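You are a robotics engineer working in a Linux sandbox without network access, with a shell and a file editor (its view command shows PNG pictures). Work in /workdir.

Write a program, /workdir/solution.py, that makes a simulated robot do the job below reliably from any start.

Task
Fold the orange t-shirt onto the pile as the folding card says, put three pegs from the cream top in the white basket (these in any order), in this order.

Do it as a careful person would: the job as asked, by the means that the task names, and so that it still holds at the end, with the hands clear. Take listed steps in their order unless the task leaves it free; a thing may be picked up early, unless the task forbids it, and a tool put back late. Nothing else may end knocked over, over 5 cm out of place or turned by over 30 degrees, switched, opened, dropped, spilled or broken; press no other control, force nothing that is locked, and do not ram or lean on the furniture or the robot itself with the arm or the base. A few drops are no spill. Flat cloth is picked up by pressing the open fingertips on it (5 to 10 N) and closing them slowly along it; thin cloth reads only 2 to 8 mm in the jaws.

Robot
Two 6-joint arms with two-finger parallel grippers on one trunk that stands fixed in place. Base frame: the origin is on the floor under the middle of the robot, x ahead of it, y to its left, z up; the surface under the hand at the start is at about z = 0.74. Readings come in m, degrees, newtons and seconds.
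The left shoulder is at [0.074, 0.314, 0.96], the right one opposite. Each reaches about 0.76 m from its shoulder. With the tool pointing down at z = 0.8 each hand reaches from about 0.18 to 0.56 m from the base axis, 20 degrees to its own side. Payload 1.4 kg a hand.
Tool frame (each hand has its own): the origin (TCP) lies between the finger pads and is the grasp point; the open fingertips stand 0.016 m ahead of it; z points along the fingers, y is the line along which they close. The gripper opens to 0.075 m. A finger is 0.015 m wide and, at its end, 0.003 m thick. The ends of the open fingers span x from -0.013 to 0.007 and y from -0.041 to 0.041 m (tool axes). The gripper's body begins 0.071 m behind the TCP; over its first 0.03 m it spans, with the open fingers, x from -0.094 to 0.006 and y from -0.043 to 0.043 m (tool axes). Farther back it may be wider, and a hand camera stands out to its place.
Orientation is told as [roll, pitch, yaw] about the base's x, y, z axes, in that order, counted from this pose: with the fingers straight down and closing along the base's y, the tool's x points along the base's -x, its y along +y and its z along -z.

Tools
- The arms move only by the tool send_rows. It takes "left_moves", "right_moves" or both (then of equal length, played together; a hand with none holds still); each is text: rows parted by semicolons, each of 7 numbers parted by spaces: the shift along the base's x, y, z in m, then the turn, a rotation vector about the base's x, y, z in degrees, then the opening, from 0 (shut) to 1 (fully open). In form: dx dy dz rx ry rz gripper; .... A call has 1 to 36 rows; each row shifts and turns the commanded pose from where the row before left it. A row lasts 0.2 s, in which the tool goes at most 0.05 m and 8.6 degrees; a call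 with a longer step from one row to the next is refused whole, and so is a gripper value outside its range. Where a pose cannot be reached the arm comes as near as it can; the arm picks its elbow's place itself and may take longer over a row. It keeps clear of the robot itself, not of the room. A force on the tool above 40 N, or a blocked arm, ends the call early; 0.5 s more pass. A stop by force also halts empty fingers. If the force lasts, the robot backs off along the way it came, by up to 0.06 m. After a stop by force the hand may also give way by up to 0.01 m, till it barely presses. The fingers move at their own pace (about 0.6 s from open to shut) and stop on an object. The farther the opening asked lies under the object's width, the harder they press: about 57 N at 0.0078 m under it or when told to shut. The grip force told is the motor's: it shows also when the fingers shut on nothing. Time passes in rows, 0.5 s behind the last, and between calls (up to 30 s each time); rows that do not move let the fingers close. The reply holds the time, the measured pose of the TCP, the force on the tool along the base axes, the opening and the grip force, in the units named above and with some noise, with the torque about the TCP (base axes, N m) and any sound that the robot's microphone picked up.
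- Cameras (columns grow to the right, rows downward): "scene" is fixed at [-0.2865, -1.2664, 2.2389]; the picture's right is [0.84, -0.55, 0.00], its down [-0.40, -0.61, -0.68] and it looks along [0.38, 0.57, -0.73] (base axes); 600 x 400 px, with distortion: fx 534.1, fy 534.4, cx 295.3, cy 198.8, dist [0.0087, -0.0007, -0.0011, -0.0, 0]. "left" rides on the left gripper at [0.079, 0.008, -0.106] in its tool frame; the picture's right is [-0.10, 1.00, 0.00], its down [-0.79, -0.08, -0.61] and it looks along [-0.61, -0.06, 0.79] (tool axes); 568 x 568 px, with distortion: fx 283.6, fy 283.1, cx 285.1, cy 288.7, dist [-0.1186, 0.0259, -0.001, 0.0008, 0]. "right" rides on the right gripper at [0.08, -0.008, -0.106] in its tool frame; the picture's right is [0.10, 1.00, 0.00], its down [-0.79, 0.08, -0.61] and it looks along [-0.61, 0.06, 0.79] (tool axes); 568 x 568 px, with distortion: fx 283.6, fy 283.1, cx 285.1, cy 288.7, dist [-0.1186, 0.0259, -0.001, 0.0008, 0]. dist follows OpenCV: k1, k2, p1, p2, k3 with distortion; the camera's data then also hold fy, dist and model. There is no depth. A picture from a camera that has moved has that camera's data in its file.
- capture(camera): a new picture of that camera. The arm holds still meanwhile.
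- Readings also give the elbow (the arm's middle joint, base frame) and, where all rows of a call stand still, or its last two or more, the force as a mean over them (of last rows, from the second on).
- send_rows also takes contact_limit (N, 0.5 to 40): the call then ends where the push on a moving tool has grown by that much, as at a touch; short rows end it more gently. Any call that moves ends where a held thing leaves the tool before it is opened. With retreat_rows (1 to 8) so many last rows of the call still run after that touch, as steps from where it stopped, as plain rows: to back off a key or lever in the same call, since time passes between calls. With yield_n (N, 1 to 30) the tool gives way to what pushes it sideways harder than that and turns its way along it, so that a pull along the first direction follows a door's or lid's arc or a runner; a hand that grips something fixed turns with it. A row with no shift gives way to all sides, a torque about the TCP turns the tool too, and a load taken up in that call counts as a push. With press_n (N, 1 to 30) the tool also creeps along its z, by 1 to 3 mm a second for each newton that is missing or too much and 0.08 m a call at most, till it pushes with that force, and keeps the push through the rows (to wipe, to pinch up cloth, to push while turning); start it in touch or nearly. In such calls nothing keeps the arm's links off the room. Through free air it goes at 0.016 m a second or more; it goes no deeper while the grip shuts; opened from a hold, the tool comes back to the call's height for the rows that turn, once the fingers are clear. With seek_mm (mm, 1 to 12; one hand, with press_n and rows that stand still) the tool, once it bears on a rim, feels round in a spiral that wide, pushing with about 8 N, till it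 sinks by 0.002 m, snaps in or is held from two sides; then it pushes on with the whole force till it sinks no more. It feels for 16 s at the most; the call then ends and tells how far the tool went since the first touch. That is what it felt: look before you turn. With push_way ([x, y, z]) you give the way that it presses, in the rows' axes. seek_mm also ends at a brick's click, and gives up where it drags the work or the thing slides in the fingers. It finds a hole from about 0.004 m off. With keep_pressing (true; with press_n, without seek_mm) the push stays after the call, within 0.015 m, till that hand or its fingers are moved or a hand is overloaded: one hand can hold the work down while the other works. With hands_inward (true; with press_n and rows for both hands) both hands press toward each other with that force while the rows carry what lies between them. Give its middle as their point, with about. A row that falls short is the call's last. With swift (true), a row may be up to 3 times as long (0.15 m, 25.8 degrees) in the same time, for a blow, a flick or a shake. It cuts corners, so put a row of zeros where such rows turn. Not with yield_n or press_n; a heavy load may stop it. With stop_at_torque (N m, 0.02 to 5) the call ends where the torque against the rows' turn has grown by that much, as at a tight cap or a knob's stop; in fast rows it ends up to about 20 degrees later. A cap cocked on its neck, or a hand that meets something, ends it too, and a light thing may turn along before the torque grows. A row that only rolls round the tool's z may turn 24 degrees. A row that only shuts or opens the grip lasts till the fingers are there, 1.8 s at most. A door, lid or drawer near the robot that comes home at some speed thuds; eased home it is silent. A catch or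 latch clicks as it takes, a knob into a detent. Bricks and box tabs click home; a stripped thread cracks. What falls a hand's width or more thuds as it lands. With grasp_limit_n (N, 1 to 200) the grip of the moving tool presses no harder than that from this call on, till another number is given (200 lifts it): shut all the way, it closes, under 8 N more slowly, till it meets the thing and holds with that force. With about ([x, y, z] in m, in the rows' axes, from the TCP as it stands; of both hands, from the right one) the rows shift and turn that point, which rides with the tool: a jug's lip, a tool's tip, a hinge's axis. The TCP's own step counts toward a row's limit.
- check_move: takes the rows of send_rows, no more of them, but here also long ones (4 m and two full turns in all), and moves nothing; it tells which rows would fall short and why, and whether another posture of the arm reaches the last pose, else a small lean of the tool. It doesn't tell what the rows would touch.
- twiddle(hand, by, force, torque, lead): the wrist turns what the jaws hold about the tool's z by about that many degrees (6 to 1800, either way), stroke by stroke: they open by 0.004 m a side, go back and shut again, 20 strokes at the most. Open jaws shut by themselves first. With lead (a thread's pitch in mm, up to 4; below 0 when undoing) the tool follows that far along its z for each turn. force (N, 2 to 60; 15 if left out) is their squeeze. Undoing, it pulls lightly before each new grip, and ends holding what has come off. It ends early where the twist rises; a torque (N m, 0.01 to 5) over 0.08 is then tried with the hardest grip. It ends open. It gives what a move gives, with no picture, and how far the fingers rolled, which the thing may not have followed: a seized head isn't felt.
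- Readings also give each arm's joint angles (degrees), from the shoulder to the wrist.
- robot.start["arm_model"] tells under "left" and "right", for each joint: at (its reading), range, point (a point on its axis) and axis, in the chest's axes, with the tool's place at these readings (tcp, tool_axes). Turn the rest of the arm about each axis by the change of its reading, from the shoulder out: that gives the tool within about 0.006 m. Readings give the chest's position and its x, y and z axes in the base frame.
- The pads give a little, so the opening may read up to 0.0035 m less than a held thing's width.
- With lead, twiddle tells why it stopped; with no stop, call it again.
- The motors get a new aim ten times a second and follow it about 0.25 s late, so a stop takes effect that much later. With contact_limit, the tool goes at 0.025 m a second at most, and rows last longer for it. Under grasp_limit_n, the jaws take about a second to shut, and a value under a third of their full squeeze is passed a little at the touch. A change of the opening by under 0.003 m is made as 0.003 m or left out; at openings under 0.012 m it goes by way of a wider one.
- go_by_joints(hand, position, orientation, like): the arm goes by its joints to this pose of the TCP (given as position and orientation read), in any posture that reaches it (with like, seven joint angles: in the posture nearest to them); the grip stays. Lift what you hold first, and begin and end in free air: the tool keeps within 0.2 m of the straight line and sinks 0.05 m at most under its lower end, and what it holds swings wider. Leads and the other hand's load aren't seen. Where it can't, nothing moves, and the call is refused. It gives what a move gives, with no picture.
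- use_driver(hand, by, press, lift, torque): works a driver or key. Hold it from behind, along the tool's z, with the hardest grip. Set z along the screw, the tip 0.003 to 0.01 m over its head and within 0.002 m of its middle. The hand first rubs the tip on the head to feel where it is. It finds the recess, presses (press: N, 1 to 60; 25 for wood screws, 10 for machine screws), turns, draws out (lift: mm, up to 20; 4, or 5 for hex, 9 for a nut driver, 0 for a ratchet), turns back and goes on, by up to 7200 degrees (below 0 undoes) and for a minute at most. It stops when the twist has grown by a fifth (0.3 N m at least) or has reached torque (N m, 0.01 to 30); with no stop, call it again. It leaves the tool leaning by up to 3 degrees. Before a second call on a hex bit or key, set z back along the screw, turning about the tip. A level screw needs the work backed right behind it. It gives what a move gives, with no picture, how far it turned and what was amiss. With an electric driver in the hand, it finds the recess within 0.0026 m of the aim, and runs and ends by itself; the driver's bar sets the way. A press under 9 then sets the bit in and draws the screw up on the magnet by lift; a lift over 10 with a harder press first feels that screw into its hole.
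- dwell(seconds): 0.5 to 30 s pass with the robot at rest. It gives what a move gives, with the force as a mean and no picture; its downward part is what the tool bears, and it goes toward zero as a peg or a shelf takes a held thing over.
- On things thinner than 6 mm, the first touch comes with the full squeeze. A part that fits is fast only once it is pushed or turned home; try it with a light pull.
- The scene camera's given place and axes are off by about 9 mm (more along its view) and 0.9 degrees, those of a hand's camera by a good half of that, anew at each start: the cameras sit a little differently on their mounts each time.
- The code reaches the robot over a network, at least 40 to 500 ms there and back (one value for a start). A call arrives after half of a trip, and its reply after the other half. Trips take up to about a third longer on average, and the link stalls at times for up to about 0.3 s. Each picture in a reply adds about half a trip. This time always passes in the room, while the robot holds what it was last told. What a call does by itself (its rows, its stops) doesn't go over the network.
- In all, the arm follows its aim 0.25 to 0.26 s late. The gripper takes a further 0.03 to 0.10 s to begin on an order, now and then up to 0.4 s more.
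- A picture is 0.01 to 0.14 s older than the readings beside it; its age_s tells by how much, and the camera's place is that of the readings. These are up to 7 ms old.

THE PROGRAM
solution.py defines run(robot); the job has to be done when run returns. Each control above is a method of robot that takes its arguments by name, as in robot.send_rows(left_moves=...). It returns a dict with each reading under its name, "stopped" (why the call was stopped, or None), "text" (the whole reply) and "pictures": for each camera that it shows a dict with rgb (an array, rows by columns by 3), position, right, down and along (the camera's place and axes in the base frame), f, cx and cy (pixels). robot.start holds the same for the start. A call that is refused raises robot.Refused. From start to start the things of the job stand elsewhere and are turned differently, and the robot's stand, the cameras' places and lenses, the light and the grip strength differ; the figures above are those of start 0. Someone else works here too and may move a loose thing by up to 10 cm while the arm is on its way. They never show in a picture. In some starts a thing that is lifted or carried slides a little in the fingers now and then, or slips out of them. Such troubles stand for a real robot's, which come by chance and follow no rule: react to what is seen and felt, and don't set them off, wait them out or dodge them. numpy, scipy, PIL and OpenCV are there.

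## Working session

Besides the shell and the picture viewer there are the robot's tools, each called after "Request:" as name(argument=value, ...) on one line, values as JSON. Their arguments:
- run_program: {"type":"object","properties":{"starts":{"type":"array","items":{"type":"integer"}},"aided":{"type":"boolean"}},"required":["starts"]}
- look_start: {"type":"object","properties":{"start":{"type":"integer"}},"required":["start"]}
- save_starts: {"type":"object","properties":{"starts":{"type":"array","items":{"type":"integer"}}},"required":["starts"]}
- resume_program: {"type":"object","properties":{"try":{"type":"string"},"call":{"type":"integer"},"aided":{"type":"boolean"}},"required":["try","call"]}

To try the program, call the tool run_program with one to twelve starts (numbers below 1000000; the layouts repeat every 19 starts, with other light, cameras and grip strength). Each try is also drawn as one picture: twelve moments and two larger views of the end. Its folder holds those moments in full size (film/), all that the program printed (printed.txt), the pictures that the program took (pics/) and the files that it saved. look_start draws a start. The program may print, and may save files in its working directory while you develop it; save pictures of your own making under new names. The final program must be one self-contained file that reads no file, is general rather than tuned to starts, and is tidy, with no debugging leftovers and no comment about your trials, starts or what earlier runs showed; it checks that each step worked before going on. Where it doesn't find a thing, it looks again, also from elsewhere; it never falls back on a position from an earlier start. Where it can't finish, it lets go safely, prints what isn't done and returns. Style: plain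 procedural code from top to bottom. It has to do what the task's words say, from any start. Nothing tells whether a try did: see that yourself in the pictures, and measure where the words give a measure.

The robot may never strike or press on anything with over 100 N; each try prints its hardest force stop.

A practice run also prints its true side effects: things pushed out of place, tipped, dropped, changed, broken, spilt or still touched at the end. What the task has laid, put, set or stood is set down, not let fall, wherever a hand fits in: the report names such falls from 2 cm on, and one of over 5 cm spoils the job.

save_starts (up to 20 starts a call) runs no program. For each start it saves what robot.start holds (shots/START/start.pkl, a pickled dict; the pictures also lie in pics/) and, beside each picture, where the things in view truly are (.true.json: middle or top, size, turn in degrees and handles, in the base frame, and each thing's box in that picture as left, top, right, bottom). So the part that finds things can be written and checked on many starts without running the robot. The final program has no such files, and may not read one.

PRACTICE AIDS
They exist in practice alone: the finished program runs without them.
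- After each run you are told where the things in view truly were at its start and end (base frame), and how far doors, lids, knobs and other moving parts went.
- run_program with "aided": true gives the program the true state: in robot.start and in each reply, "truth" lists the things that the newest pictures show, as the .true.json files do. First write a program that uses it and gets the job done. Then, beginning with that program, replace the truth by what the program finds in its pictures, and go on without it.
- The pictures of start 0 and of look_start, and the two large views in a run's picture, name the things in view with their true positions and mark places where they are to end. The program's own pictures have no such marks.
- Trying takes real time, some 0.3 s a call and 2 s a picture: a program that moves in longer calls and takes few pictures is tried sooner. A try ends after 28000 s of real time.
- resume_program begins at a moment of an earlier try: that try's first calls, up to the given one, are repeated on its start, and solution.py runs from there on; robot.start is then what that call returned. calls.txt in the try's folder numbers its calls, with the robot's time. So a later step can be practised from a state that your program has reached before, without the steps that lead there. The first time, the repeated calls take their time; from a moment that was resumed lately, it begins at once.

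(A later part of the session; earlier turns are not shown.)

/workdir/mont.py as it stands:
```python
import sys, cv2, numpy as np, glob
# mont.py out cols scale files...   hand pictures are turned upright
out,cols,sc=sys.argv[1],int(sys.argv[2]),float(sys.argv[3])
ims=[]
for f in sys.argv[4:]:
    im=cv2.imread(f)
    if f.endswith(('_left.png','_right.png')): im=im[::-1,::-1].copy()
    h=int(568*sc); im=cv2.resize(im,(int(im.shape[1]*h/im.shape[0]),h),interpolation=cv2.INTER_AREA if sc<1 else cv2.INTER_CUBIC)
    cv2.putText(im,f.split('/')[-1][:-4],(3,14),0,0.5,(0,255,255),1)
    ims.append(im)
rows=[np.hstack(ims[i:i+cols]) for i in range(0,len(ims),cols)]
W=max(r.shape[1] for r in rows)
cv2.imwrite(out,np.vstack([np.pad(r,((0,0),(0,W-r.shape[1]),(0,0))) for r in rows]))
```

View /workdir/v/a.png

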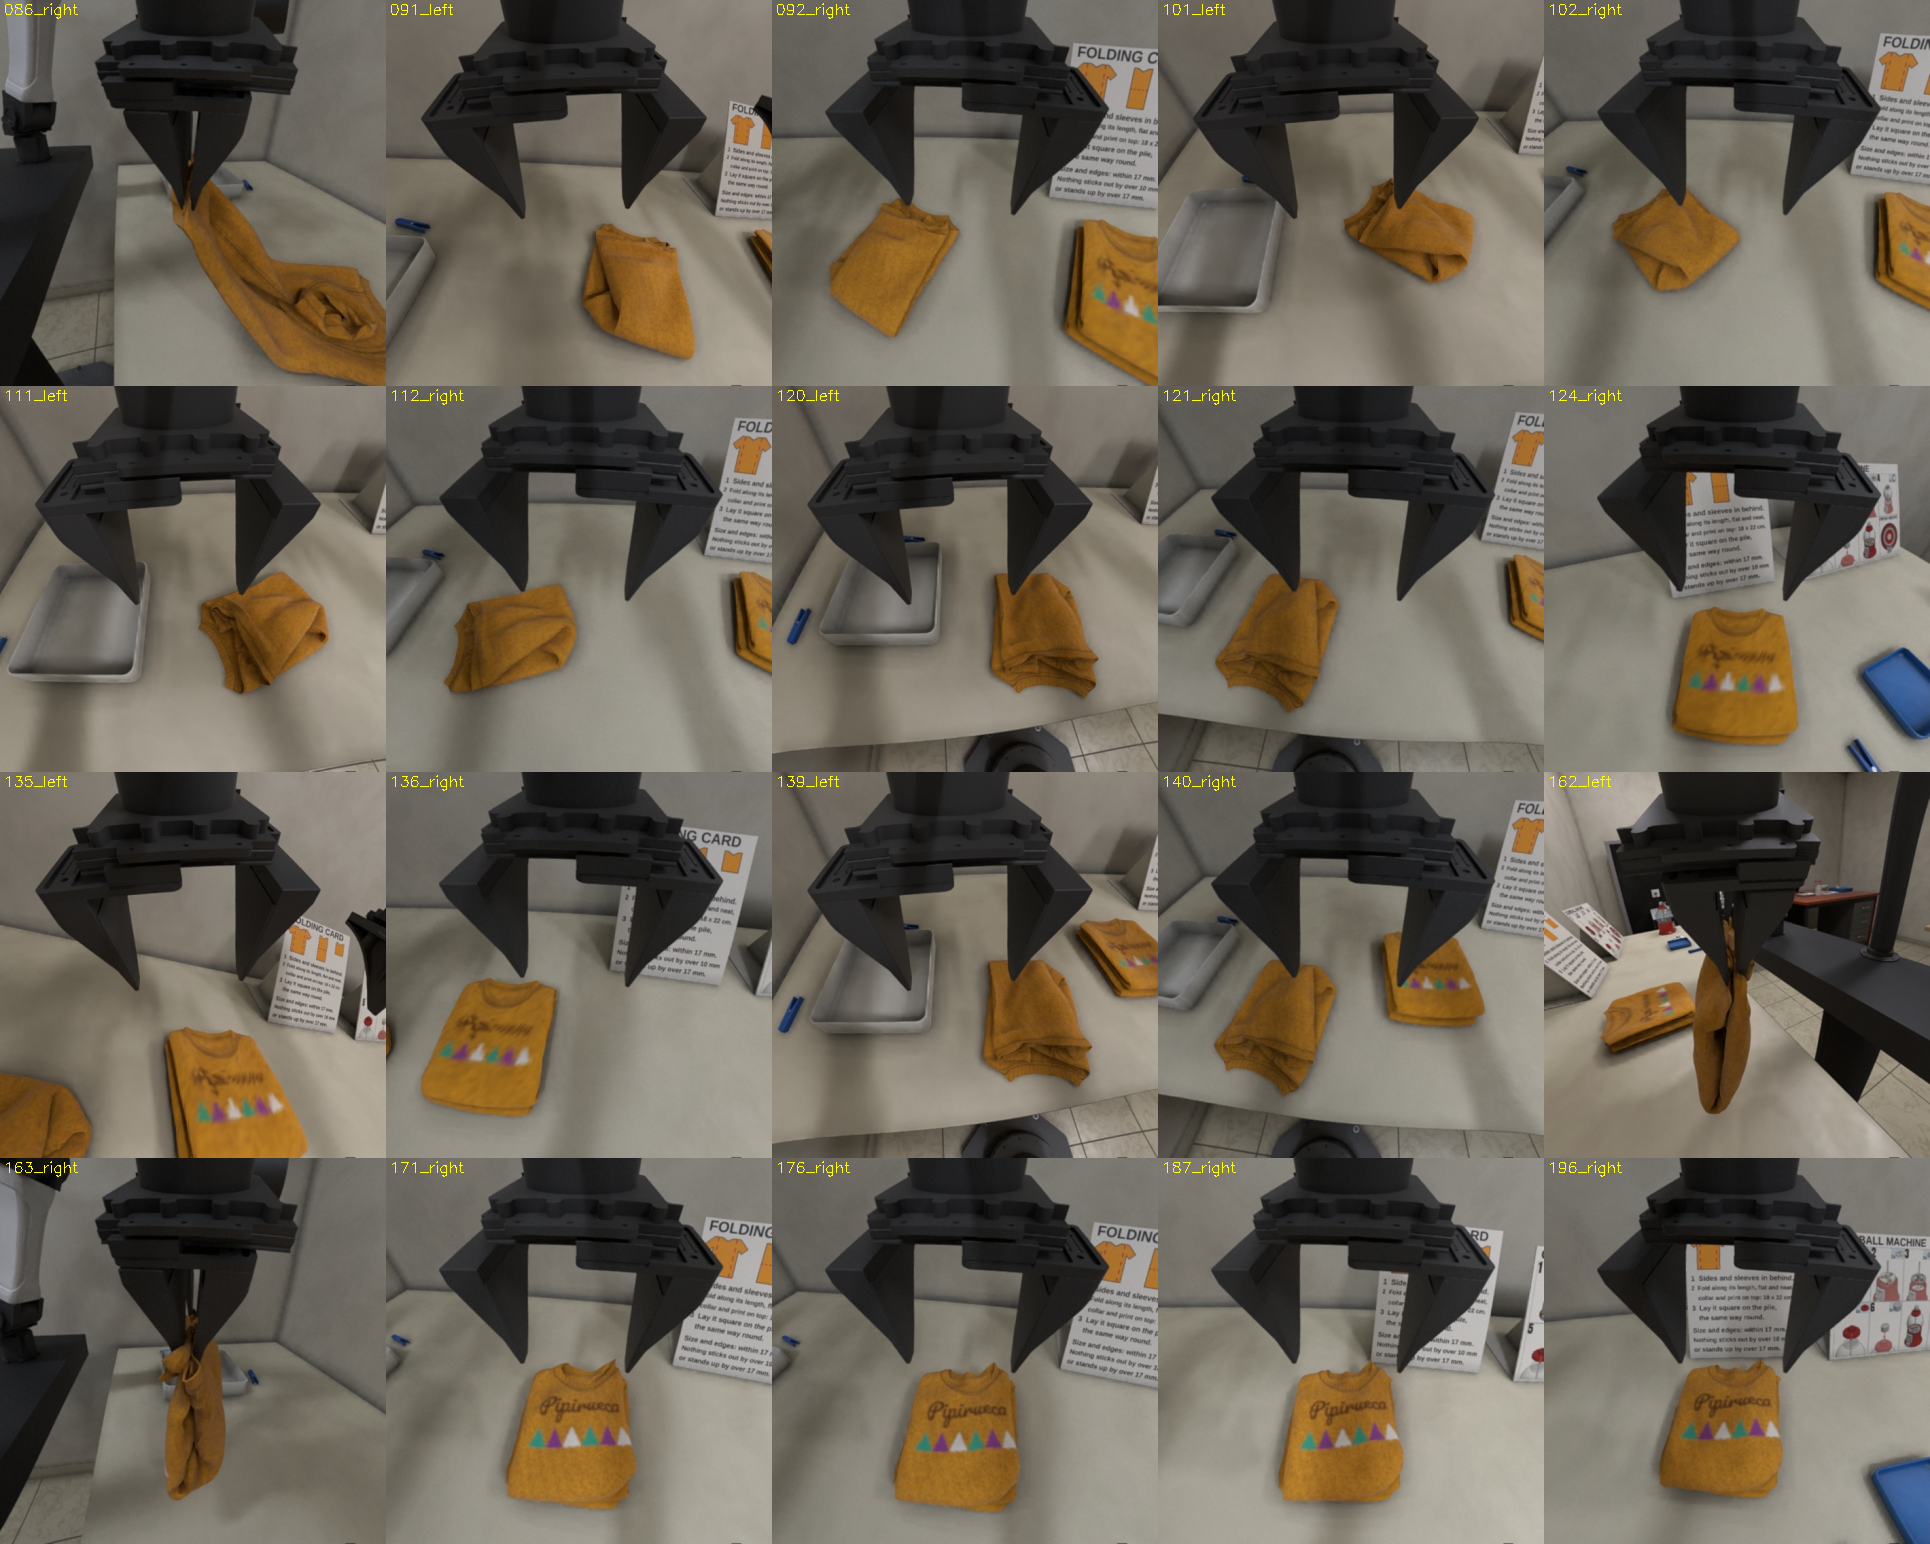

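```bash
cd /workdir && P=runs/036_start244/pics; Q=runs/036_start246/pics; python3 mont.py v/a.png 6 0.56 $P/032_left.png $P/033_right.png $P/043_left.png $P/044_right.png $P/053_left.png $P/054_right.png $P/064_left.png $P/065_right.png $P/076_left.png $P/077_right.png $P/085_left.png $P/086_right.png  $Q/032_left.png $Q/033_right.png $Q/043_left.png $Q/044_right.png $Q/053_left.png $Q/054_right.png $Q/064_left.png $Q/065_right.png $Q/076_left.png $Q/077_right.png $Q/085_left.png $Q/086_right.png; grep -n "^def " final.py | tr '\n' ' ' | sed 's/def //g' | cut -c1-9000
```

```text
76:turn(vector): 80:turn_vector(matrix): 84:unit(vector): 88:heading(angle): 92:bearing(vector): 96:wrap(angle, period=2 * np.pi): 100:cost_of(choice): 104:at(xy, z): 108:to_world(frame, points): 113:to_frame(frame, points): 118:tool_axes(yaw, lean=0.0, roll=0.0): 125:forward(arm, q): 136:true_forward(arm, q): 146:inverse(arm, tip, axes): 171:make_arm(start, hand): 186:take_reading(arm, reply, hand): 191:read_pose(reply, hand): 196:read_joints(reply, hand): 200:true_pose(job, hand): 206:body_gap(job, hand, tip, axes): 213:reaches(job, hand, tip, axes, margin=0.04): 217:command_for(arm, tip, axes, push=0.0): 229:note_stop(job, hands=HANDS): 236:row_text(rows): 240:play(job, paths, **options): 271:find_commands(job, hands): 280:carry(job, paths): 293:shortfall(job, hand): 297:trim(job, hands, weights=1.0): 303:between(first, second, share): 308:lay_out(job, legs): 324:move(job, *legs): 334:as_view(job, name, picture): 348:place_camera(job, view): 361:look(job, name): 365:project(view, points): 379:sight_lines(view, pixels): 387:on_level(view, lines, z): 392:grid(frame, u_range, v_range, cell): 397:sample(view, image, points, z): 403:smooth(view): 409:orange_mask(view): 415:bare_mask(view): 421:orange_edges(view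, step=3): 442:edges_on_table(view, low=CLOTH, high=CLOTH): 453:match_outline(frame, outline, points, normals, used=None): 468:orange_votes(view): 472:find_shape(views, votes_in, outline, angles, z, apart_from=None): 493:calibrate(job, views, shirt, touches=()): 556:within_reach(job, hand, tip, axes, most_lean=0.6): 571:within_roll(job, hand, tip, axes, margin=0.09): 577:travel(job, goals): 596:visit(job, poses, grip=1.0): 604:over(job, hand, tip, axes, height): 609:park(job, hands): 616:begin(robot): 627:level_pinch(job, hand, xy, yaw, end): 643:lift_off(job, hands, height=0.04, grip=None): 648:rolled(axes, inward, roll): 653:lowest_corner(axes, opening=0.0): 658:touch_down(job, places, force, floor=CLOTH, hover=0.04): 670:shut(job, hands, force): 678:holding(job, hands, least=0.0008): 682:shut_on_cloth(job, hands): 692:draw_together(job, openings, inward, roll): 702:pinch(job, least, grasp, floor=CLOTH, hover=0.04, rolling=None): 734:let_go(job, onward, opening=0.3): 743:feel_down(job, hand, tip, axes, grip, beyond=0.012): 761:put_down(job, hand, floor): 771:free_hands(job): 776:shifted(frame, u, v=0.0): 780:frame_at(middle, angle, own_middle=MIDDLE): 784:frames_between(first, last, own_middle=MIDDLE, lead=lambda share: share): 793:slide(job, holds, frames, floor=CLOTH + 0.001, opening=0.008, hover=0.04, force=SLIDE_FORCE): 815:track(views, frame, outline, sides=None, heights=(CLOTH, CLOTH)): 840:find_near(job, views, frame, outline, z): 849:overview(job, xy): 855:look_at(job, hand, xy, yaw, height, grip=1.0): 869:clip_outline(outline, side, limit): 881:sides_within(outline, side, limit): 886:edges_facing(views, frame, angle, heights, least): 892:fold_line(views, frame, side, along=(0.02, 0.4), heights=STRIP_HEIGHTS): 905:centred(views, frame, along, heights=STRIP_HEIGHTS):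 915:filled(outline): 923:clearance(things, points): 929:crowding(job, things, points): 934:strain(job, poses): 945:cheapest(places, cheap_cost, further_cost): 957:tint(view): 966:white_votes(view): 971:blue_things(view, z=TABLE): 988:find_pegs(views): 1000:look_around(job, round_): 1013:find_basket(job, views): 1019:find_pile(views, shirt_outline): 1024:find_things(job, shirt): 1039:things_on_table(job): 1045:find_shirt(job): 1057:survey(job): 1100:near_side(shirt): 1104:flap_parts(shirt): 1109:flap_grasp(job, shirt, side, hand, part, deeper): 1126:fold_over(job, shirt, side, parts): 1155:unfolded_parts(views, shirt, side): 1168:fold_side(job, shirt, side, outline, sides=None): 1183:place_for_far_flap(job, shirt, side, shape): 1199:measure_strip(views, shirt): 1204:fold_sides(job, shirt): 1230:side_by_side(frame, u, z, v=LANE, further=0.0): 1237:turning_hands(first): 1242:far_hold(job, first, goal): 1252:folding_place(job, first): 1274:turning(first, last): 1279:steady_yaw(job, hand, spot, first, last): 1285:look_at_strip(job, strip): 1290:turn_strip(job, strip): 1306:end_grasp(job, hand, frame, edge, lane, opening, roll): 1315:pinch_end(job, views, frame, end, least): 1339:carry_end(job, way): 1350:arch(first, last, top, bottom, v, power): 1356:find_collar(views, strip): 1361:half_fold(job, strip, views): 1385:measure_packet(job, packet): 1393:turning_place(job, packet): 1404:turn_packet(job, packet): 1422:look_at_pile(job, height=0.34): 1427:measure_pile(job, top, packet=None): 1440:next_push(pile, home): 1454:laying_place(job, packet): 1477:draw_pile(job, packet): 1494:take_packet(job, packet): 1504:hanging_skew(job): 1517:turn_over(job, packet): 1531:pat_flat(job, hand): 1541:push_pile(job, length, swing): 1570:push_home(job, home): 1585:print_patches(view, packet,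 z): 1596:check_print(job): 1601:check_square(job): 1611:lay_on_pile(job, packet): 1633:hand_points(tip, axes, opening): 1642:boxes_around(job, peg=None): 1652:room_for(boxes, points): 1658:tried_at(job, peg): 1663:peg_grasp(job, hand, peg): 1690:still_there(job, hand, peg): 1703:approach_peg(job, hand, peg): 1721:pick_peg(job, hand, peg): 1741:in_basket(job, peg): 1745:leaning_to(job, hand, tip, axes): 1752:resting_pose(job, hand, outline, spots, floor, margin=0.013): 1775:check_held(job, hand): 1780:lower_peg(job, hand, tip, axes): 1791:set_down(job, hand, outline, tip, axes): 1800:go_over_basket(job, hand, outline, margin): 1814:locate_basket(job, views): 1823:put_in_basket(job, hand, outline): 1839:hand_over(job, outline): 1857:bring_peg(job, peg): 1867:gather_pegs(job): 1894:run(robot): 
```

View /workdir/v/a.png

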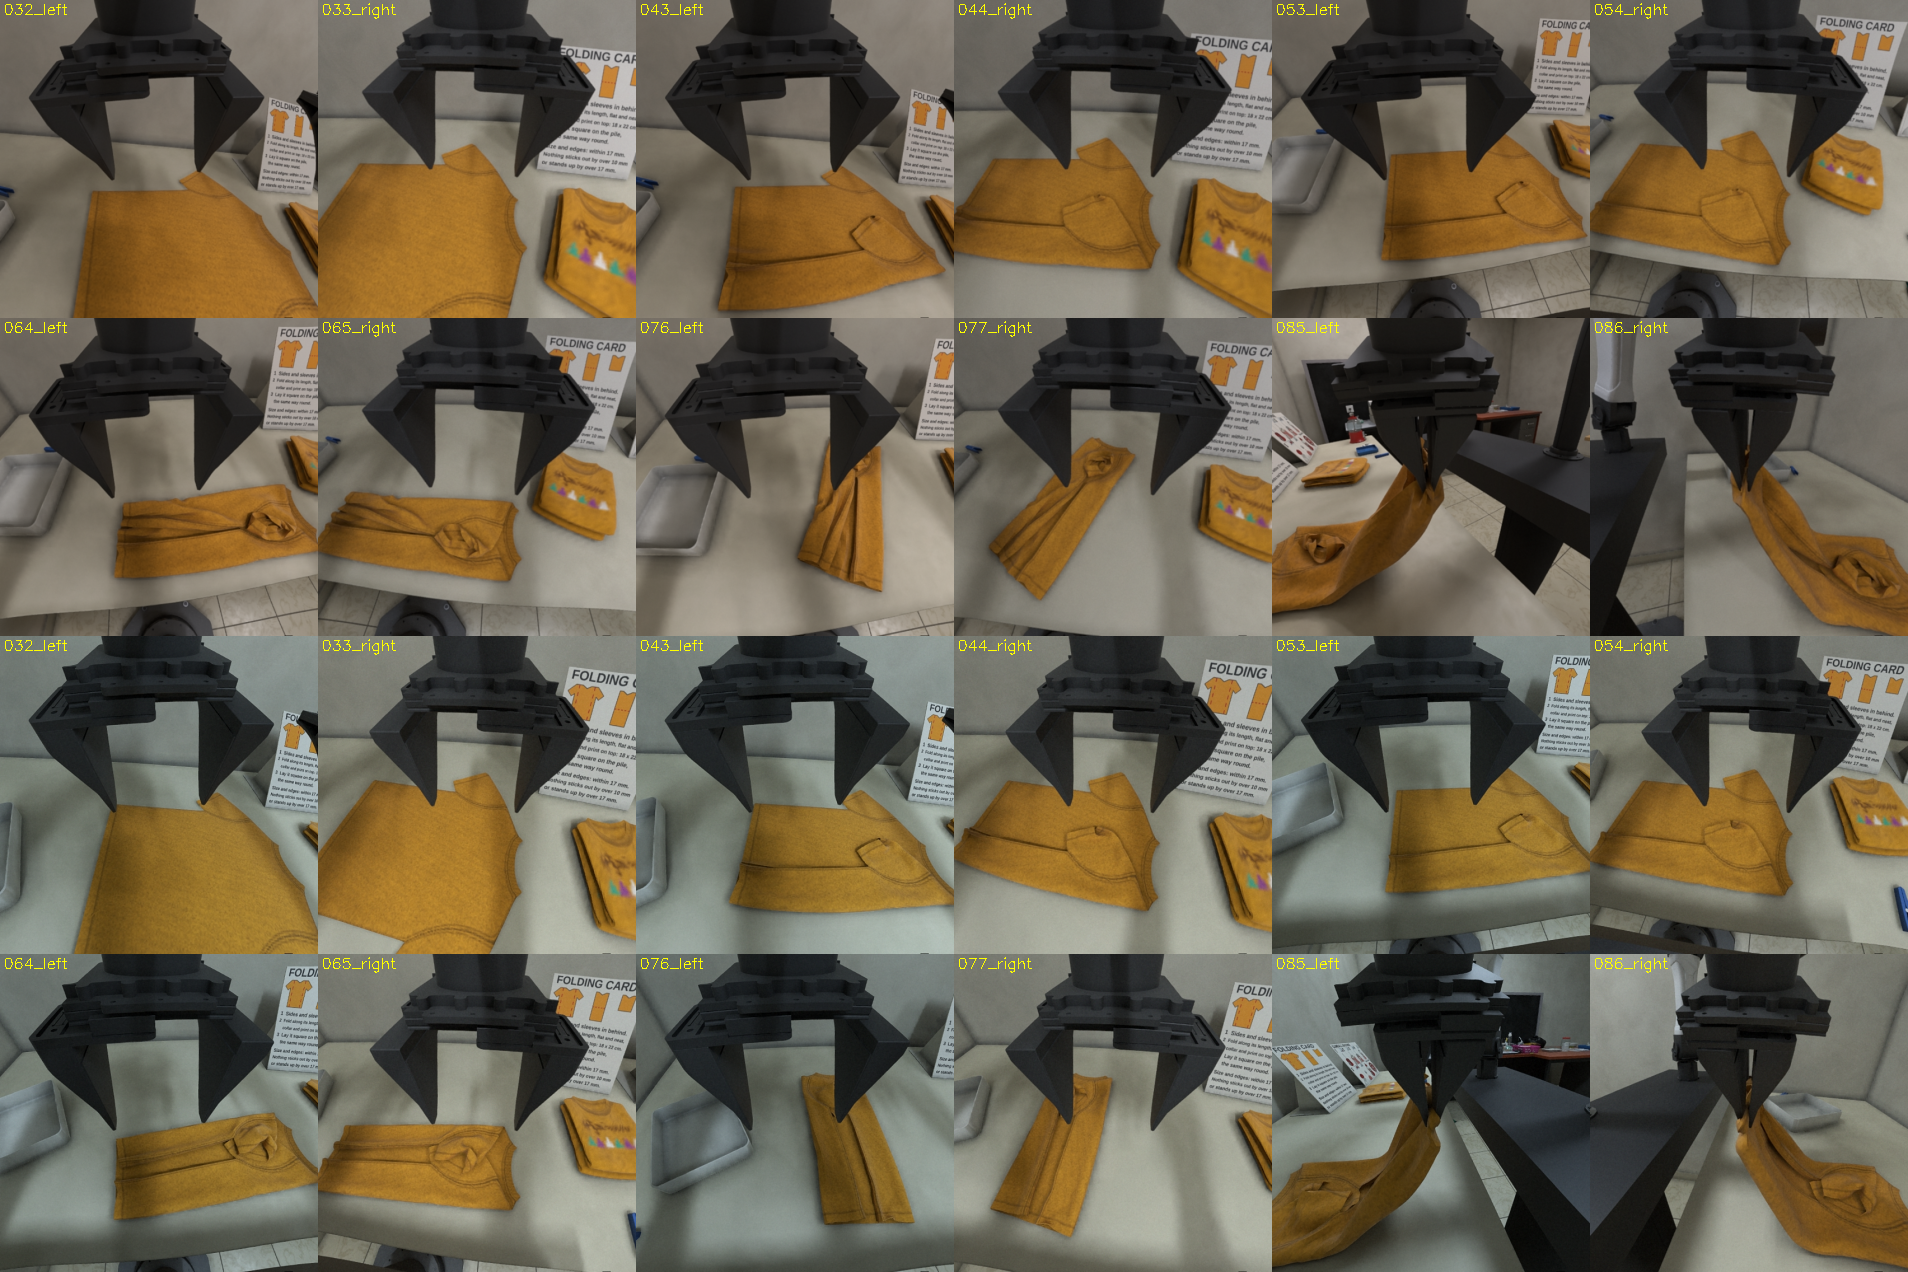

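```bash
cd /workdir && P=runs/036_start244/pics; python3 mont.py v/a.png 2 1.5 $P/064_left.png $P/065_right.png; sed -n 1,74p final.py; sed -n 625,812p final.py; sed -n 1098,1228p final.py
```

```text
"""Folds the orange t-shirt onto the pile as the folding card says, then puts the three pegs into the white basket.

The shirt lies on its front. Its sides are folded in, its hem is laid over its shoulders, and the packet is turned over
onto the pile, which is drawn within both hands' reach for that and then pushed back. The shirt's known outline serves
to calibrate the arms and the cameras, so that all poses below are true ones, of the fingertips, in metres and radians.
A frame is (x, y, angle) on the table; u and v are the coordinates in it.
"""
import cv2
import numpy as np
from scipy.spatial.transform import Rotation

HANDS = ("left", "right")
SIDE = {"left": 1.0, "right": -1.0}
UP = np.array([0.0, 0.0, 1.0])
DOWN = np.diag([-1.0, 1.0, -1.0])

# The arms: the joints that move, a posture to reckon from, and how the soft joints give and stick.
JOINTS = [0, 1, 3, 4, 5, 6]
SQUARE_ARM = np.radians([0, 0, 90, 90, 90, 0])
STIFFNESS = np.array([80.0, 80.0, 80.0, 10.0, 10.0, 10.0])
FRICTION = np.radians([0.2, 0.85, 0.6, 0.7, 0.4, 0.8])
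WRIST_SAG = 0.021
FAST = 0.04

# The grippers: how far the fingertips stand ahead of the TCP, openings in m and forces in N.
TIP = 0.016
FULL_OPEN = 0.075
PINCH = 0.036
PEG_OPENING = 0.042
THINNEST = 0.0012
PINCH_FORCE = 7.0
SLIDE_FORCE = 4.5

# Four corners of the gripper's body and its camera, in the tool's axes, and where each meets the robot's platform.
HAND_CORNERS = np.array([[0, 0.055, -0.071], [0, -0.055, -0.071], [-0.094, 0.055, -0.071], [-0.094, -0.055, -0.071],
                         [0.079, 0, -0.106]])
PLATFORM_FRONT = np.array([0.172, 0.172, 0.172, 0.172, 0.192])
PLATFORM_TOP = np.array([0.93, 0.93, 0.93, 0.93, 0.885])

# Heights; a pair gives that of an edge which faces the camera and that of one which faces away.
TABLE = 0.74
CLOTH = TABLE + 0.002
PILE_TOP = TABLE + 0.042
BASKET_FLOOR = TABLE + 0.004
BASKET_RIM = TABLE + 0.05
STRIP_HEIGHTS = (TABLE + 0.004, TABLE + 0.006)
PACKET_HEIGHTS = (TABLE + 0.007, TABLE + 0.016)
PILE_HEIGHTS = (TABLE + 0.010, TABLE + 0.032)

# The t-shirt, flat and with its sides folded in to a strip: u from the hem to the collar, v from its middle line.
HALF_OUTLINE = np.array([[0.0, 0.1665], [0.261, 0.1651], [0.2446, 0.2013], [0.3407, 0.2561], [0.3974, 0.1521],
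                         [0.4312, 0.066], [0.4423, 0.0527], [0.4308, 0.032], [0.4266, 0.0]])
OUTLINE = np.vstack([HALF_OUTLINE, (HALF_OUTLINE * [1, -1])[-2::-1]])
HALF_STRIP = np.vstack([[[0.0, 0.085], [0.42, 0.096]], HALF_OUTLINE[5:]])
STRIP = np.vstack([HALF_STRIP, (HALF_STRIP * [1, -1])[-2::-1]])
MIDDLE = np.array([0.22, 0.0])
NECK = HALF_OUTLINE[-1]
HALF_WIDTH = 0.09
LANE = 0.06

# The folded t-shirt, the pile and the basket about their centres, and a peg's half length and half width.
CENTRE = np.zeros(2)
CORNERS = np.array([[-1, 1], [1, 1], [1, -1], [-1, -1]])
PACKET = CORNERS * [0.11, 0.094]
PILE = CORNERS * [0.1145, 0.0945]
BASKET = CORNERS * [0.0975, 0.1075]
PEG = np.array([0.036, 0.0085])


class Trouble(Exception):
    """A step could not be done."""


# ---------------------------------------------------------------- geometry
# ---------------------------------------------------------------- handling cloth

def level_pinch(job, hand, xy, yaw, end):
    """Tool axes that close along a level line across yaw, leaning about that line as little as the reach allows.

    The wrist has to keep this yaw as far as the place end. Returns the lean and the axes, or None.
    """
    out, out_at_end = bearing(xy - job[hand]["base"]), bearing(end - job[hand]["base"])
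    ways = [way for way in sorted((yaw, yaw + np.pi), key=lambda angle: abs(wrap(angle - out)))
            if abs(wrap(way - out_at_end)) < 1.85]
    for lean in np.arange(0, 0.73, 0.04):
        for way in ways:
            axes = tool_axes(way, lean * np.sign(np.cos(way - out)))
            if reaches(job, hand, at(xy, CLOTH), axes, 0.07) and reaches(job, hand, at(xy, CLOTH + 0.04), axes):
                return lean, axes
    return None


def lift_off(job, hands, height=0.04, grip=None):
    move(job, (0.03, {hand: within_reach(job, hand, job[hand]["goal"][0] + height * UP, job[hand]["goal"][1]) + (grip,)
                      for hand in hands}))


def rolled(axes, inward, roll):
    """The tool's axes with the outer finger lowered, so that it reaches the table beside the cloth."""
    return turn(roll * np.cross(at(inward, 0), UP)) @ axes


def lowest_corner(axes, opening=0.0):
    """How far the lowest corner of the fingertips lies under their middle."""
    return max(0.011 * axes[2, 0], -0.007 * axes[2, 0]) + abs(axes[2, 1]) * opening / 2


def touch_down(job, places, force, floor=CLOTH, hover=0.04):
    """Presses the fingertips down; places gives each hand (middle between the fingers, axes, opening in m)."""
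    tips = {hand: at(xy, floor + lowest_corner(axes)) for hand, (xy, axes, _) in places.items()}
    move(job, (FAST, {hand: within_reach(job, hand, tips[hand] + hover * UP, axes) + (opening / FULL_OPEN,)
                      for hand, (_, axes, opening) in places.items()}),
         (0.018, {hand: (tips[hand] + 0.018 * UP, axes, None) for hand, (_, axes, _) in places.items()}))
    trim(job, places)
    play(job, {hand: [(tips[hand] + z * UP, axes, opening / FULL_OPEN, share * force)
                      for z, share in ((0.011, 0), (0.005, 0), (0, 0.15), (0, 0.55), (0, 1))]
               for hand, (_, axes, opening) in places.items()})


def shut(job, hands, force):
    job["reply"] = job["robot"].send_rows(**{hand + "_moves": "0 0 0 0 0 0 0" for hand in hands}, grasp_limit_n=force)
    for hand in hands:
        job[hand]["grip"] = 0.0
    if job["reply"]["stopped"]:
        note_stop(job)


def holding(job, hands, least=0.0008):
    return all(job["reply"][hand + "_width"] > least for hand in hands)


def shut_on_cloth(job, hands):
    """Shuts the fingers slowly, and once more with all their force where the cloth has given way between them."""
    shut(job, hands, 50)
    slack = [hand for hand in hands if holding(job, [hand]) and job["reply"][hand + "_gripper_force"] < 25]
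    if slack:
        wider = {hand: (job["reply"][hand + "_width"] + 0.004) / FULL_OPEN for hand in slack}
        job["robot"].send_rows(**{hand + "_moves": row_text([[0] * 6 + [wider[hand]]]) for hand in slack})
        shut(job, slack, 200)


def draw_together(job, openings, inward, roll):
    """Closes the fingers part of the way, rolling the hands on so that the outer fingers stay down beside the cloth."""
    count = int((min(openings.values()) - 0.021) / 0.0034)
    paths = {hand: [(job[hand]["goal"][0], rolled(job[hand]["goal"][1], inward, roll * min(opening / gap - 1, 1.0)),
                     gap / FULL_OPEN, PINCH_FORCE) for gap in np.linspace(opening, 0.021, count + 1)[1:]]
             for hand, opening in openings.items()}
    if not play(job, paths):
        play(job, {hand: path[-1:] for hand, path in paths.items()})


def pinch(job, least, grasp, floor=CLOTH, hover=0.04, rolling=None):
    """Pinches up cloth till the jaws read as wide as least asks of each hand; returns the places pressed, or None.

    grasp(hand, deeper) gives a place to press, so much deeper in the cloth than the first one. A closing hand slides
    toward the finger that bears the load, so the other finger is set lower for the next attempt. rolling is the way
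    into the cloth and the roll for draw_together.
    """
    places, empty = {}, list(least)
    tilts, deeper = {hand: np.zeros(3) for hand in least}, dict.fromkeys(least, 0.0)
    for attempt in range(4):
        for hand in empty:
            xy, axes, opening = grasp(hand, deeper[hand])
            places[hand] = (xy, turn(tilts[hand]) @ axes, opening)
        touch_down(job, {hand: places[hand] for hand in empty}, PINCH_FORCE, floor, hover)
        before = {hand: true_pose(job, hand)[0] for hand in empty}
        if rolling:
            draw_together(job, {hand: places[hand][2] for hand in empty}, *rolling)
        shut_on_cloth(job, empty)
        empty = [hand for hand in empty if not holding(job, [hand], max(THINNEST, least[hand] - 0.0003 * attempt))]
        if not empty:
            return places
        for hand in empty:
            line = places[hand][1][:, 1]
            tilts[hand] += np.clip(5 * (true_pose(job, hand)[0] - before[hand]) @ line, -0.06, 0.06) * np.cross(line, UP)
            deeper[hand] += 0.004 if holding(job, [hand], THINNEST) else 0.012
        leaving = empty if attempt < 3 else list(least)
        play(job, {hand: [job[hand]["goal"] + (share * places[hand][2] / FULL_OPEN, 2.0) for share in (0.4, 0.8, 1.2)]
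                   for hand in leaving})
        lift_off(job, leaving, hover)
    return None


def let_go(job, onward, opening=0.3):
    """Opens the fingers a little and strokes the cloth that they held out flat, each hand along its way in onward."""
    here = {hand: job[hand]["goal"] for hand in onward}
    steps = ((0.001, 0.001), (0.003, 0.001), (0.005, 0.0), (0.015, 0.0), (0.028, 0.001), (0.04, 0.005), (0.048, 0.018),
             (0.048, 0.045))
    carry(job, {hand: [within_reach(job, hand, here[hand][0] + at(d * onward[hand], z), here[hand][1], 0.4) + (opening,)
                       for d, z in steps] for hand in onward})


def feel_down(job, hand, tip, axes, grip, beyond=0.012):
    """Lowers the hand to this pose, or so much beyond it, and stops where it meets something.

    The farther the arm is stretched out, the softer it is and the more its joints' friction shows as a force.
    """
    limit = np.interp(np.linalg.norm(tip[:2] - job[hand]["base"]), [0.52, 0.62], [6.0, 14.0])
    move(job, (0.025, {hand: (tip + 0.026 * UP, axes, grip)}))
    trim(job, [hand])
    play(job, {hand: [(tip + 0.02 * UP, axes, grip)]})
    for _ in range(3):
        heights = np.arange(tip[2] - beyond, min(job[hand]["goal"][0][2], tip[2] + 0.02) + 0.001, 0.003)[::-1]
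        whole = play(job, {hand: [(at(tip, z), axes, grip) for z in heights]}, contact_limit=limit)
        if true_pose(job, hand)[0][2] < tip[2] + 0.011:
            break
        if whole:
            trim(job, [hand], 0.5)


def put_down(job, hand, floor):
    """Lowers what the hand may still hold toward this level, opens the fingers and rises."""
    tip, axes = job[hand]["goal"]
    if job[hand]["grip"] == 0 and holding(job, [hand]):
        heights = np.r_[tip[2], np.arange(tip[2] - 0.005, floor, -0.005)]
        play(job, {hand: [within_reach(job, hand, at(tip, z), axes) + (0.0,) for z in heights]}, contact_limit=8)
    play(job, {hand: [job[hand]["goal"] + (0.5,)] * 3})
    lift_off(job, [hand], max(0.0, TABLE + 0.12 - job[hand]["goal"][0][2]))


def free_hands(job):
    for hand in HANDS:
        put_down(job, hand, TABLE)


def shifted(frame, u, v=0.0):
    return np.r_[to_world(frame, [u, v]), frame[2]]


def frame_at(middle, angle, own_middle=MIDDLE):
    return np.r_[middle - own_middle[0] * heading(angle), angle]


def frames_between(first, last, own_middle=MIDDLE, lead=lambda share: share):
    """Frames that take the cloth's middle from one to the other while it turns evenly."""
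    swing = wrap(last[2] - first[2])
    a, b = to_world(first, own_middle), to_world(last, own_middle)
    count = int(np.linalg.norm(b - a) / 0.02 + abs(swing) / 0.12) + 2
    return [frame_at(a + lead(share) * (b - a), first[2] + share * swing, own_middle)
            for share in np.linspace(0, 1, count)]


def slide(job, holds, frames, floor=CLOTH + 0.001, opening=0.008, hover=0.04, force=SLIDE_FORCE):
    """Presses on the cloth and slides it through the frames; holds gives each hand its spot, first yaw and lean."""
    def place(hand, frame, spot):
        _, yaw, lean = holds[hand]
        axes = turn([-SIDE[hand] * lean, 0, 0]) @ tool_axes(yaw + frame[2] - frames[0][2])
        return within_reach(job, hand, at(to_world(frame, spot), floor), axes, 0.8)

    first = {hand: place(hand, frames[0], holds[hand][0]) for hand in holds}
    touch_down(job, {hand: (tip[:2], axes, opening) for hand, (tip, axes) in first.items()}, force, floor, hover)
    paths = {hand: [place(hand, frame, to_frame(frames[0], first[hand][0])) + (opening / FULL_OPEN, force)
                    for frame in frames[1:]] for hand in holds}
    carry(job, paths)
    if max(np.linalg.norm(shortfall(job, hand)[:2]) for hand in holds) > 0.006:
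        trim(job, holds, np.array([1, 1, 0]))
        play(job, {hand: path[-1:] for hand, path in paths.items()})
    for hand in holds:
        job[hand]["goal"] = true_pose(job, hand)
    lift_off(job, holds, hover)




def near_side(shirt):
    return np.sign(to_frame(shirt, np.zeros(2))[1])


def flap_parts(shirt):
    """Which hand takes the hem's corner and which the sleeve's tip."""
    return dict(zip(HANDS, (SLEEVE_GRASP, HEM_GRASP) if np.sin(shirt[2]) > 0 else (HEM_GRASP, SLEEVE_GRASP)))


def flap_grasp(job, shirt, side, hand, part, deeper):
    """The pinch nearest to the hem's corner or the sleeve's tip, and at least so deep, that the hand reaches."""
    best = (np.inf, None)
    end = to_world(shirt, (part["spot"] + part["hold"]) * [1, -side] + [0, side * (2 * part["crease"] - 0.04)])
    for inset in np.arange(deeper, 0.06, 0.004):
        xy = to_world(shirt, (part["spot"] + inset * part["inward"]) * [1, side])
        for slant in part["slants"]:
            cost = 40 * inset + 0.7 * abs(slant - part["slants"][0])
            found = level_pinch(job, hand, xy, shirt[2] - side * slant, end) if cost < best[0] else None
            if found and cost + found[0] < best[0]:
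                inward = found[1][:2, 1] * np.sign(found[1][:2, 1] @ (to_world(shirt, MIDDLE) - xy))
                best = (cost + found[0], (xy, rolled(found[1], inward, 0.05), PINCH))
    if best[1] is None:
        raise Trouble("a side of the t-shirt is out of reach")
    return best[1]


def fold_over(job, shirt, side, parts):
    """Lifts these parts of one side and lays them over onto the back; returns the frame that the shirt is drawn to."""
    places = pinch(job, {hand: part["least"] for hand, part in parts.items()},
                   lambda hand, deeper: flap_grasp(job, shirt, side, hand, parts[hand], deeper))
    if places is None:
        return shirt
    flip, onward = np.array([1, side]), -side * heading(shirt[2] + np.pi / 2)
    paths, strokes = {hand: [] for hand in parts}, {}
    for hand, part in parts.items():
        start, spot = (to_frame(shirt, point) * flip for point in (true_pose(job, hand)[0], places[hand][0]))
        yaw = bearing(places[hand][1][:, 1]) - np.pi / 2
        slant = -side * wrap(yaw - shirt[2], np.pi) - part["slants"][0]
        crease = part["crease"] + (part["near"] if side == near_side(shirt) else 0.0) + part["slanted"] * max(slant, 0.0)
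        held, axis, upright = spot + part["hold"], crease + 0.010, tool_axes(yaw + side * part["mirror"] * slant)
        for t in np.linspace(0.2, np.pi, 14):
            share = t / np.pi
            r = (start[1] - axis) * (1 - share) + max(held[1] - crease, 0.02) * share
            uv = np.array([start[0] * (1 - share) + held[0] * share, axis + r * np.cos(t)])
            z = 0.007 + (0.7 * (1 - 0.28 * share) * r + 0.008) * np.sin(t) + (part["rest"] - 0.007) * share ** 3
            axes = between((0, places[hand][1], 0), (0, upright, 0), share)[1]
            tip = at(to_world(shirt, uv * flip), CLOTH + z)
            paths[hand].append(within_reach(job, hand, tip, within_roll(job, hand, tip, axes), 0.8) + (0.0,))
        strokes[hand] = onward * min(1 + 30 * (part["spot"][1] - spot[1]), 1.6)
    carry(job, paths)
    trim(job, [hand for hand in parts if shortfall(job, hand)[2] < 0], 0.8 * UP)
    let_go(job, strokes)
    return shirt - np.r_[0.008 * onward, 0]


def unfolded_parts(views, shirt, side):
    """The parts of this side that still lie outside the crease, each with its outermost spot."""
    parts = {}
    for hand, part in flap_parts(shirt).items():
        points = grid(shirt, part["along"], sorted((side * 0.13, side * (part["spot"][1] + 0.02))), 0.004)
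        votes = sum(sample(view, orange_votes(view), points, CLOTH + 0.005) for view in views)
        uv = to_frame(shirt, points[votes > 0.5]) * [1, side]
        if len(uv) > 30:
            spot = uv[np.argmax(uv @ [-0.2 * (part is HEM_GRASP), 1])] + [0.01 * (part is HEM_GRASP), -0.014]
            parts[hand] = dict(part, spot=spot, inward=np.array([0.0, -1.0]))
    return parts


def fold_side(job, shirt, side, outline, sides=None):
    """Folds this side in till nothing of it lies outside; the shirt is then known by these sides of the outline."""
    parts = flap_parts(shirt)
    for _ in range(3):
        shirt = fold_over(job, shirt, side, parts)
        views = overview(job, to_world(shirt, MIDDLE))
        shirt = track(views, shirt, outline, sides)
        parts = unfolded_parts(views, shirt, side)
        if not parts:
            return shirt, views
        if len(parts) == 1:
            park(job, [hand for hand in HANDS if hand not in parts])
    raise Trouble("a side of the t-shirt does not stay folded in")


def place_for_far_flap(job, shirt, side, shape):
    """A free place for the shirt, as near to the robot as can be, where both hands reach its far side."""
    home, square, best = to_world(shirt, MIDDLE), np.sign(np.sin(shirt[2])) * np.pi / 2, (np.inf, None)
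    points, things = filled(shape), things_on_table(job)
    for swing in (0.0, 0.12, 0.24, 0.36):
        for y in home[1] + np.arange(-0.04, 0.201, 0.02):
            frame = frame_at([0.0, y], shirt[2] + wrap(square * (1 + swing / (np.pi / 2)) - shirt[2]))
            frame[0] += max(job["edge"] + 0.005, 0.218) - to_world(frame, shape)[:, 0].min()
            far = max(np.linalg.norm(to_world(frame, part["spot"] * [1, -side]) - job[hand]["base"])
                      for hand, part in flap_parts(frame).items())
            cost = (8 * max(far - 0.55, 0.0) + 0.6 * abs(y - home[1]) + 0.5 * swing
                    + max(crowding(job, things, to_world(step, points)) for step in ((frame + shirt) / 2, frame)))
            best = min(best, (cost, frame), key=cost_of)
    return best[1]


def measure_strip(views, shirt):
    """The frame of the shirt with both sides folded in, from the middle of its hem along its middle line."""
    return centred(views, track(views, shirt, STRIP, heights=STRIP_HEIGHTS), (0.02, 0.4))[0]


def fold_sides(job, shirt):
    """Folds the near side in, draws the shirt nearer and folds the far side in."""
    views = overview(job, to_world(shirt, MIDDLE))
    shirt = track(views, find_near(job, views, shirt, OUTLINE, CLOTH), OUTLINE)
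    side = near_side(shirt)
    rest = clip_outline(OUTLINE, side, 0.04)
    flat_sides = sides_within(rest, side, 0.04)
    shirt, views = fold_side(job, shirt, side, rest, flat_sides)
    near = fold_line(views, shirt, side)
    goal = place_for_far_flap(job, shirt, side, clip_outline(OUTLINE, side, HALF_WIDTH))
    spots = {hand: 0.34 if part is SLEEVE_GRASP else 0.05 for hand, part in flap_parts(shirt).items()}
    holds = {hand: ([u, side * (near(u) - 0.03)], -SIDE[hand], 0.0) for hand, u in spots.items()}
    slide(job, holds, frames_between(shirt, goal))
    shirt = track(overview(job, to_world(goal, MIDDLE)), goal, rest, flat_sides)
    shirt, views = fold_side(job, shirt, -side, STRIP)
    strip = measure_strip(views, shirt)
    return strip


# ---------------------------------------------------------------- folding along the length

# How the strip's hem and the packet's open end are pinched.
HEM_END = {"heights": STRIP_HEIGHTS, "opening": 0.044, "roll": 0.06, "floor": CLOTH, "hover": 0.04}
OPEN_END = {"heights": PACKET_HEIGHTS, "opening": 0.052, "roll": 0.15, "floor": CLOTH + 0.002, "hover": 0.055}
```

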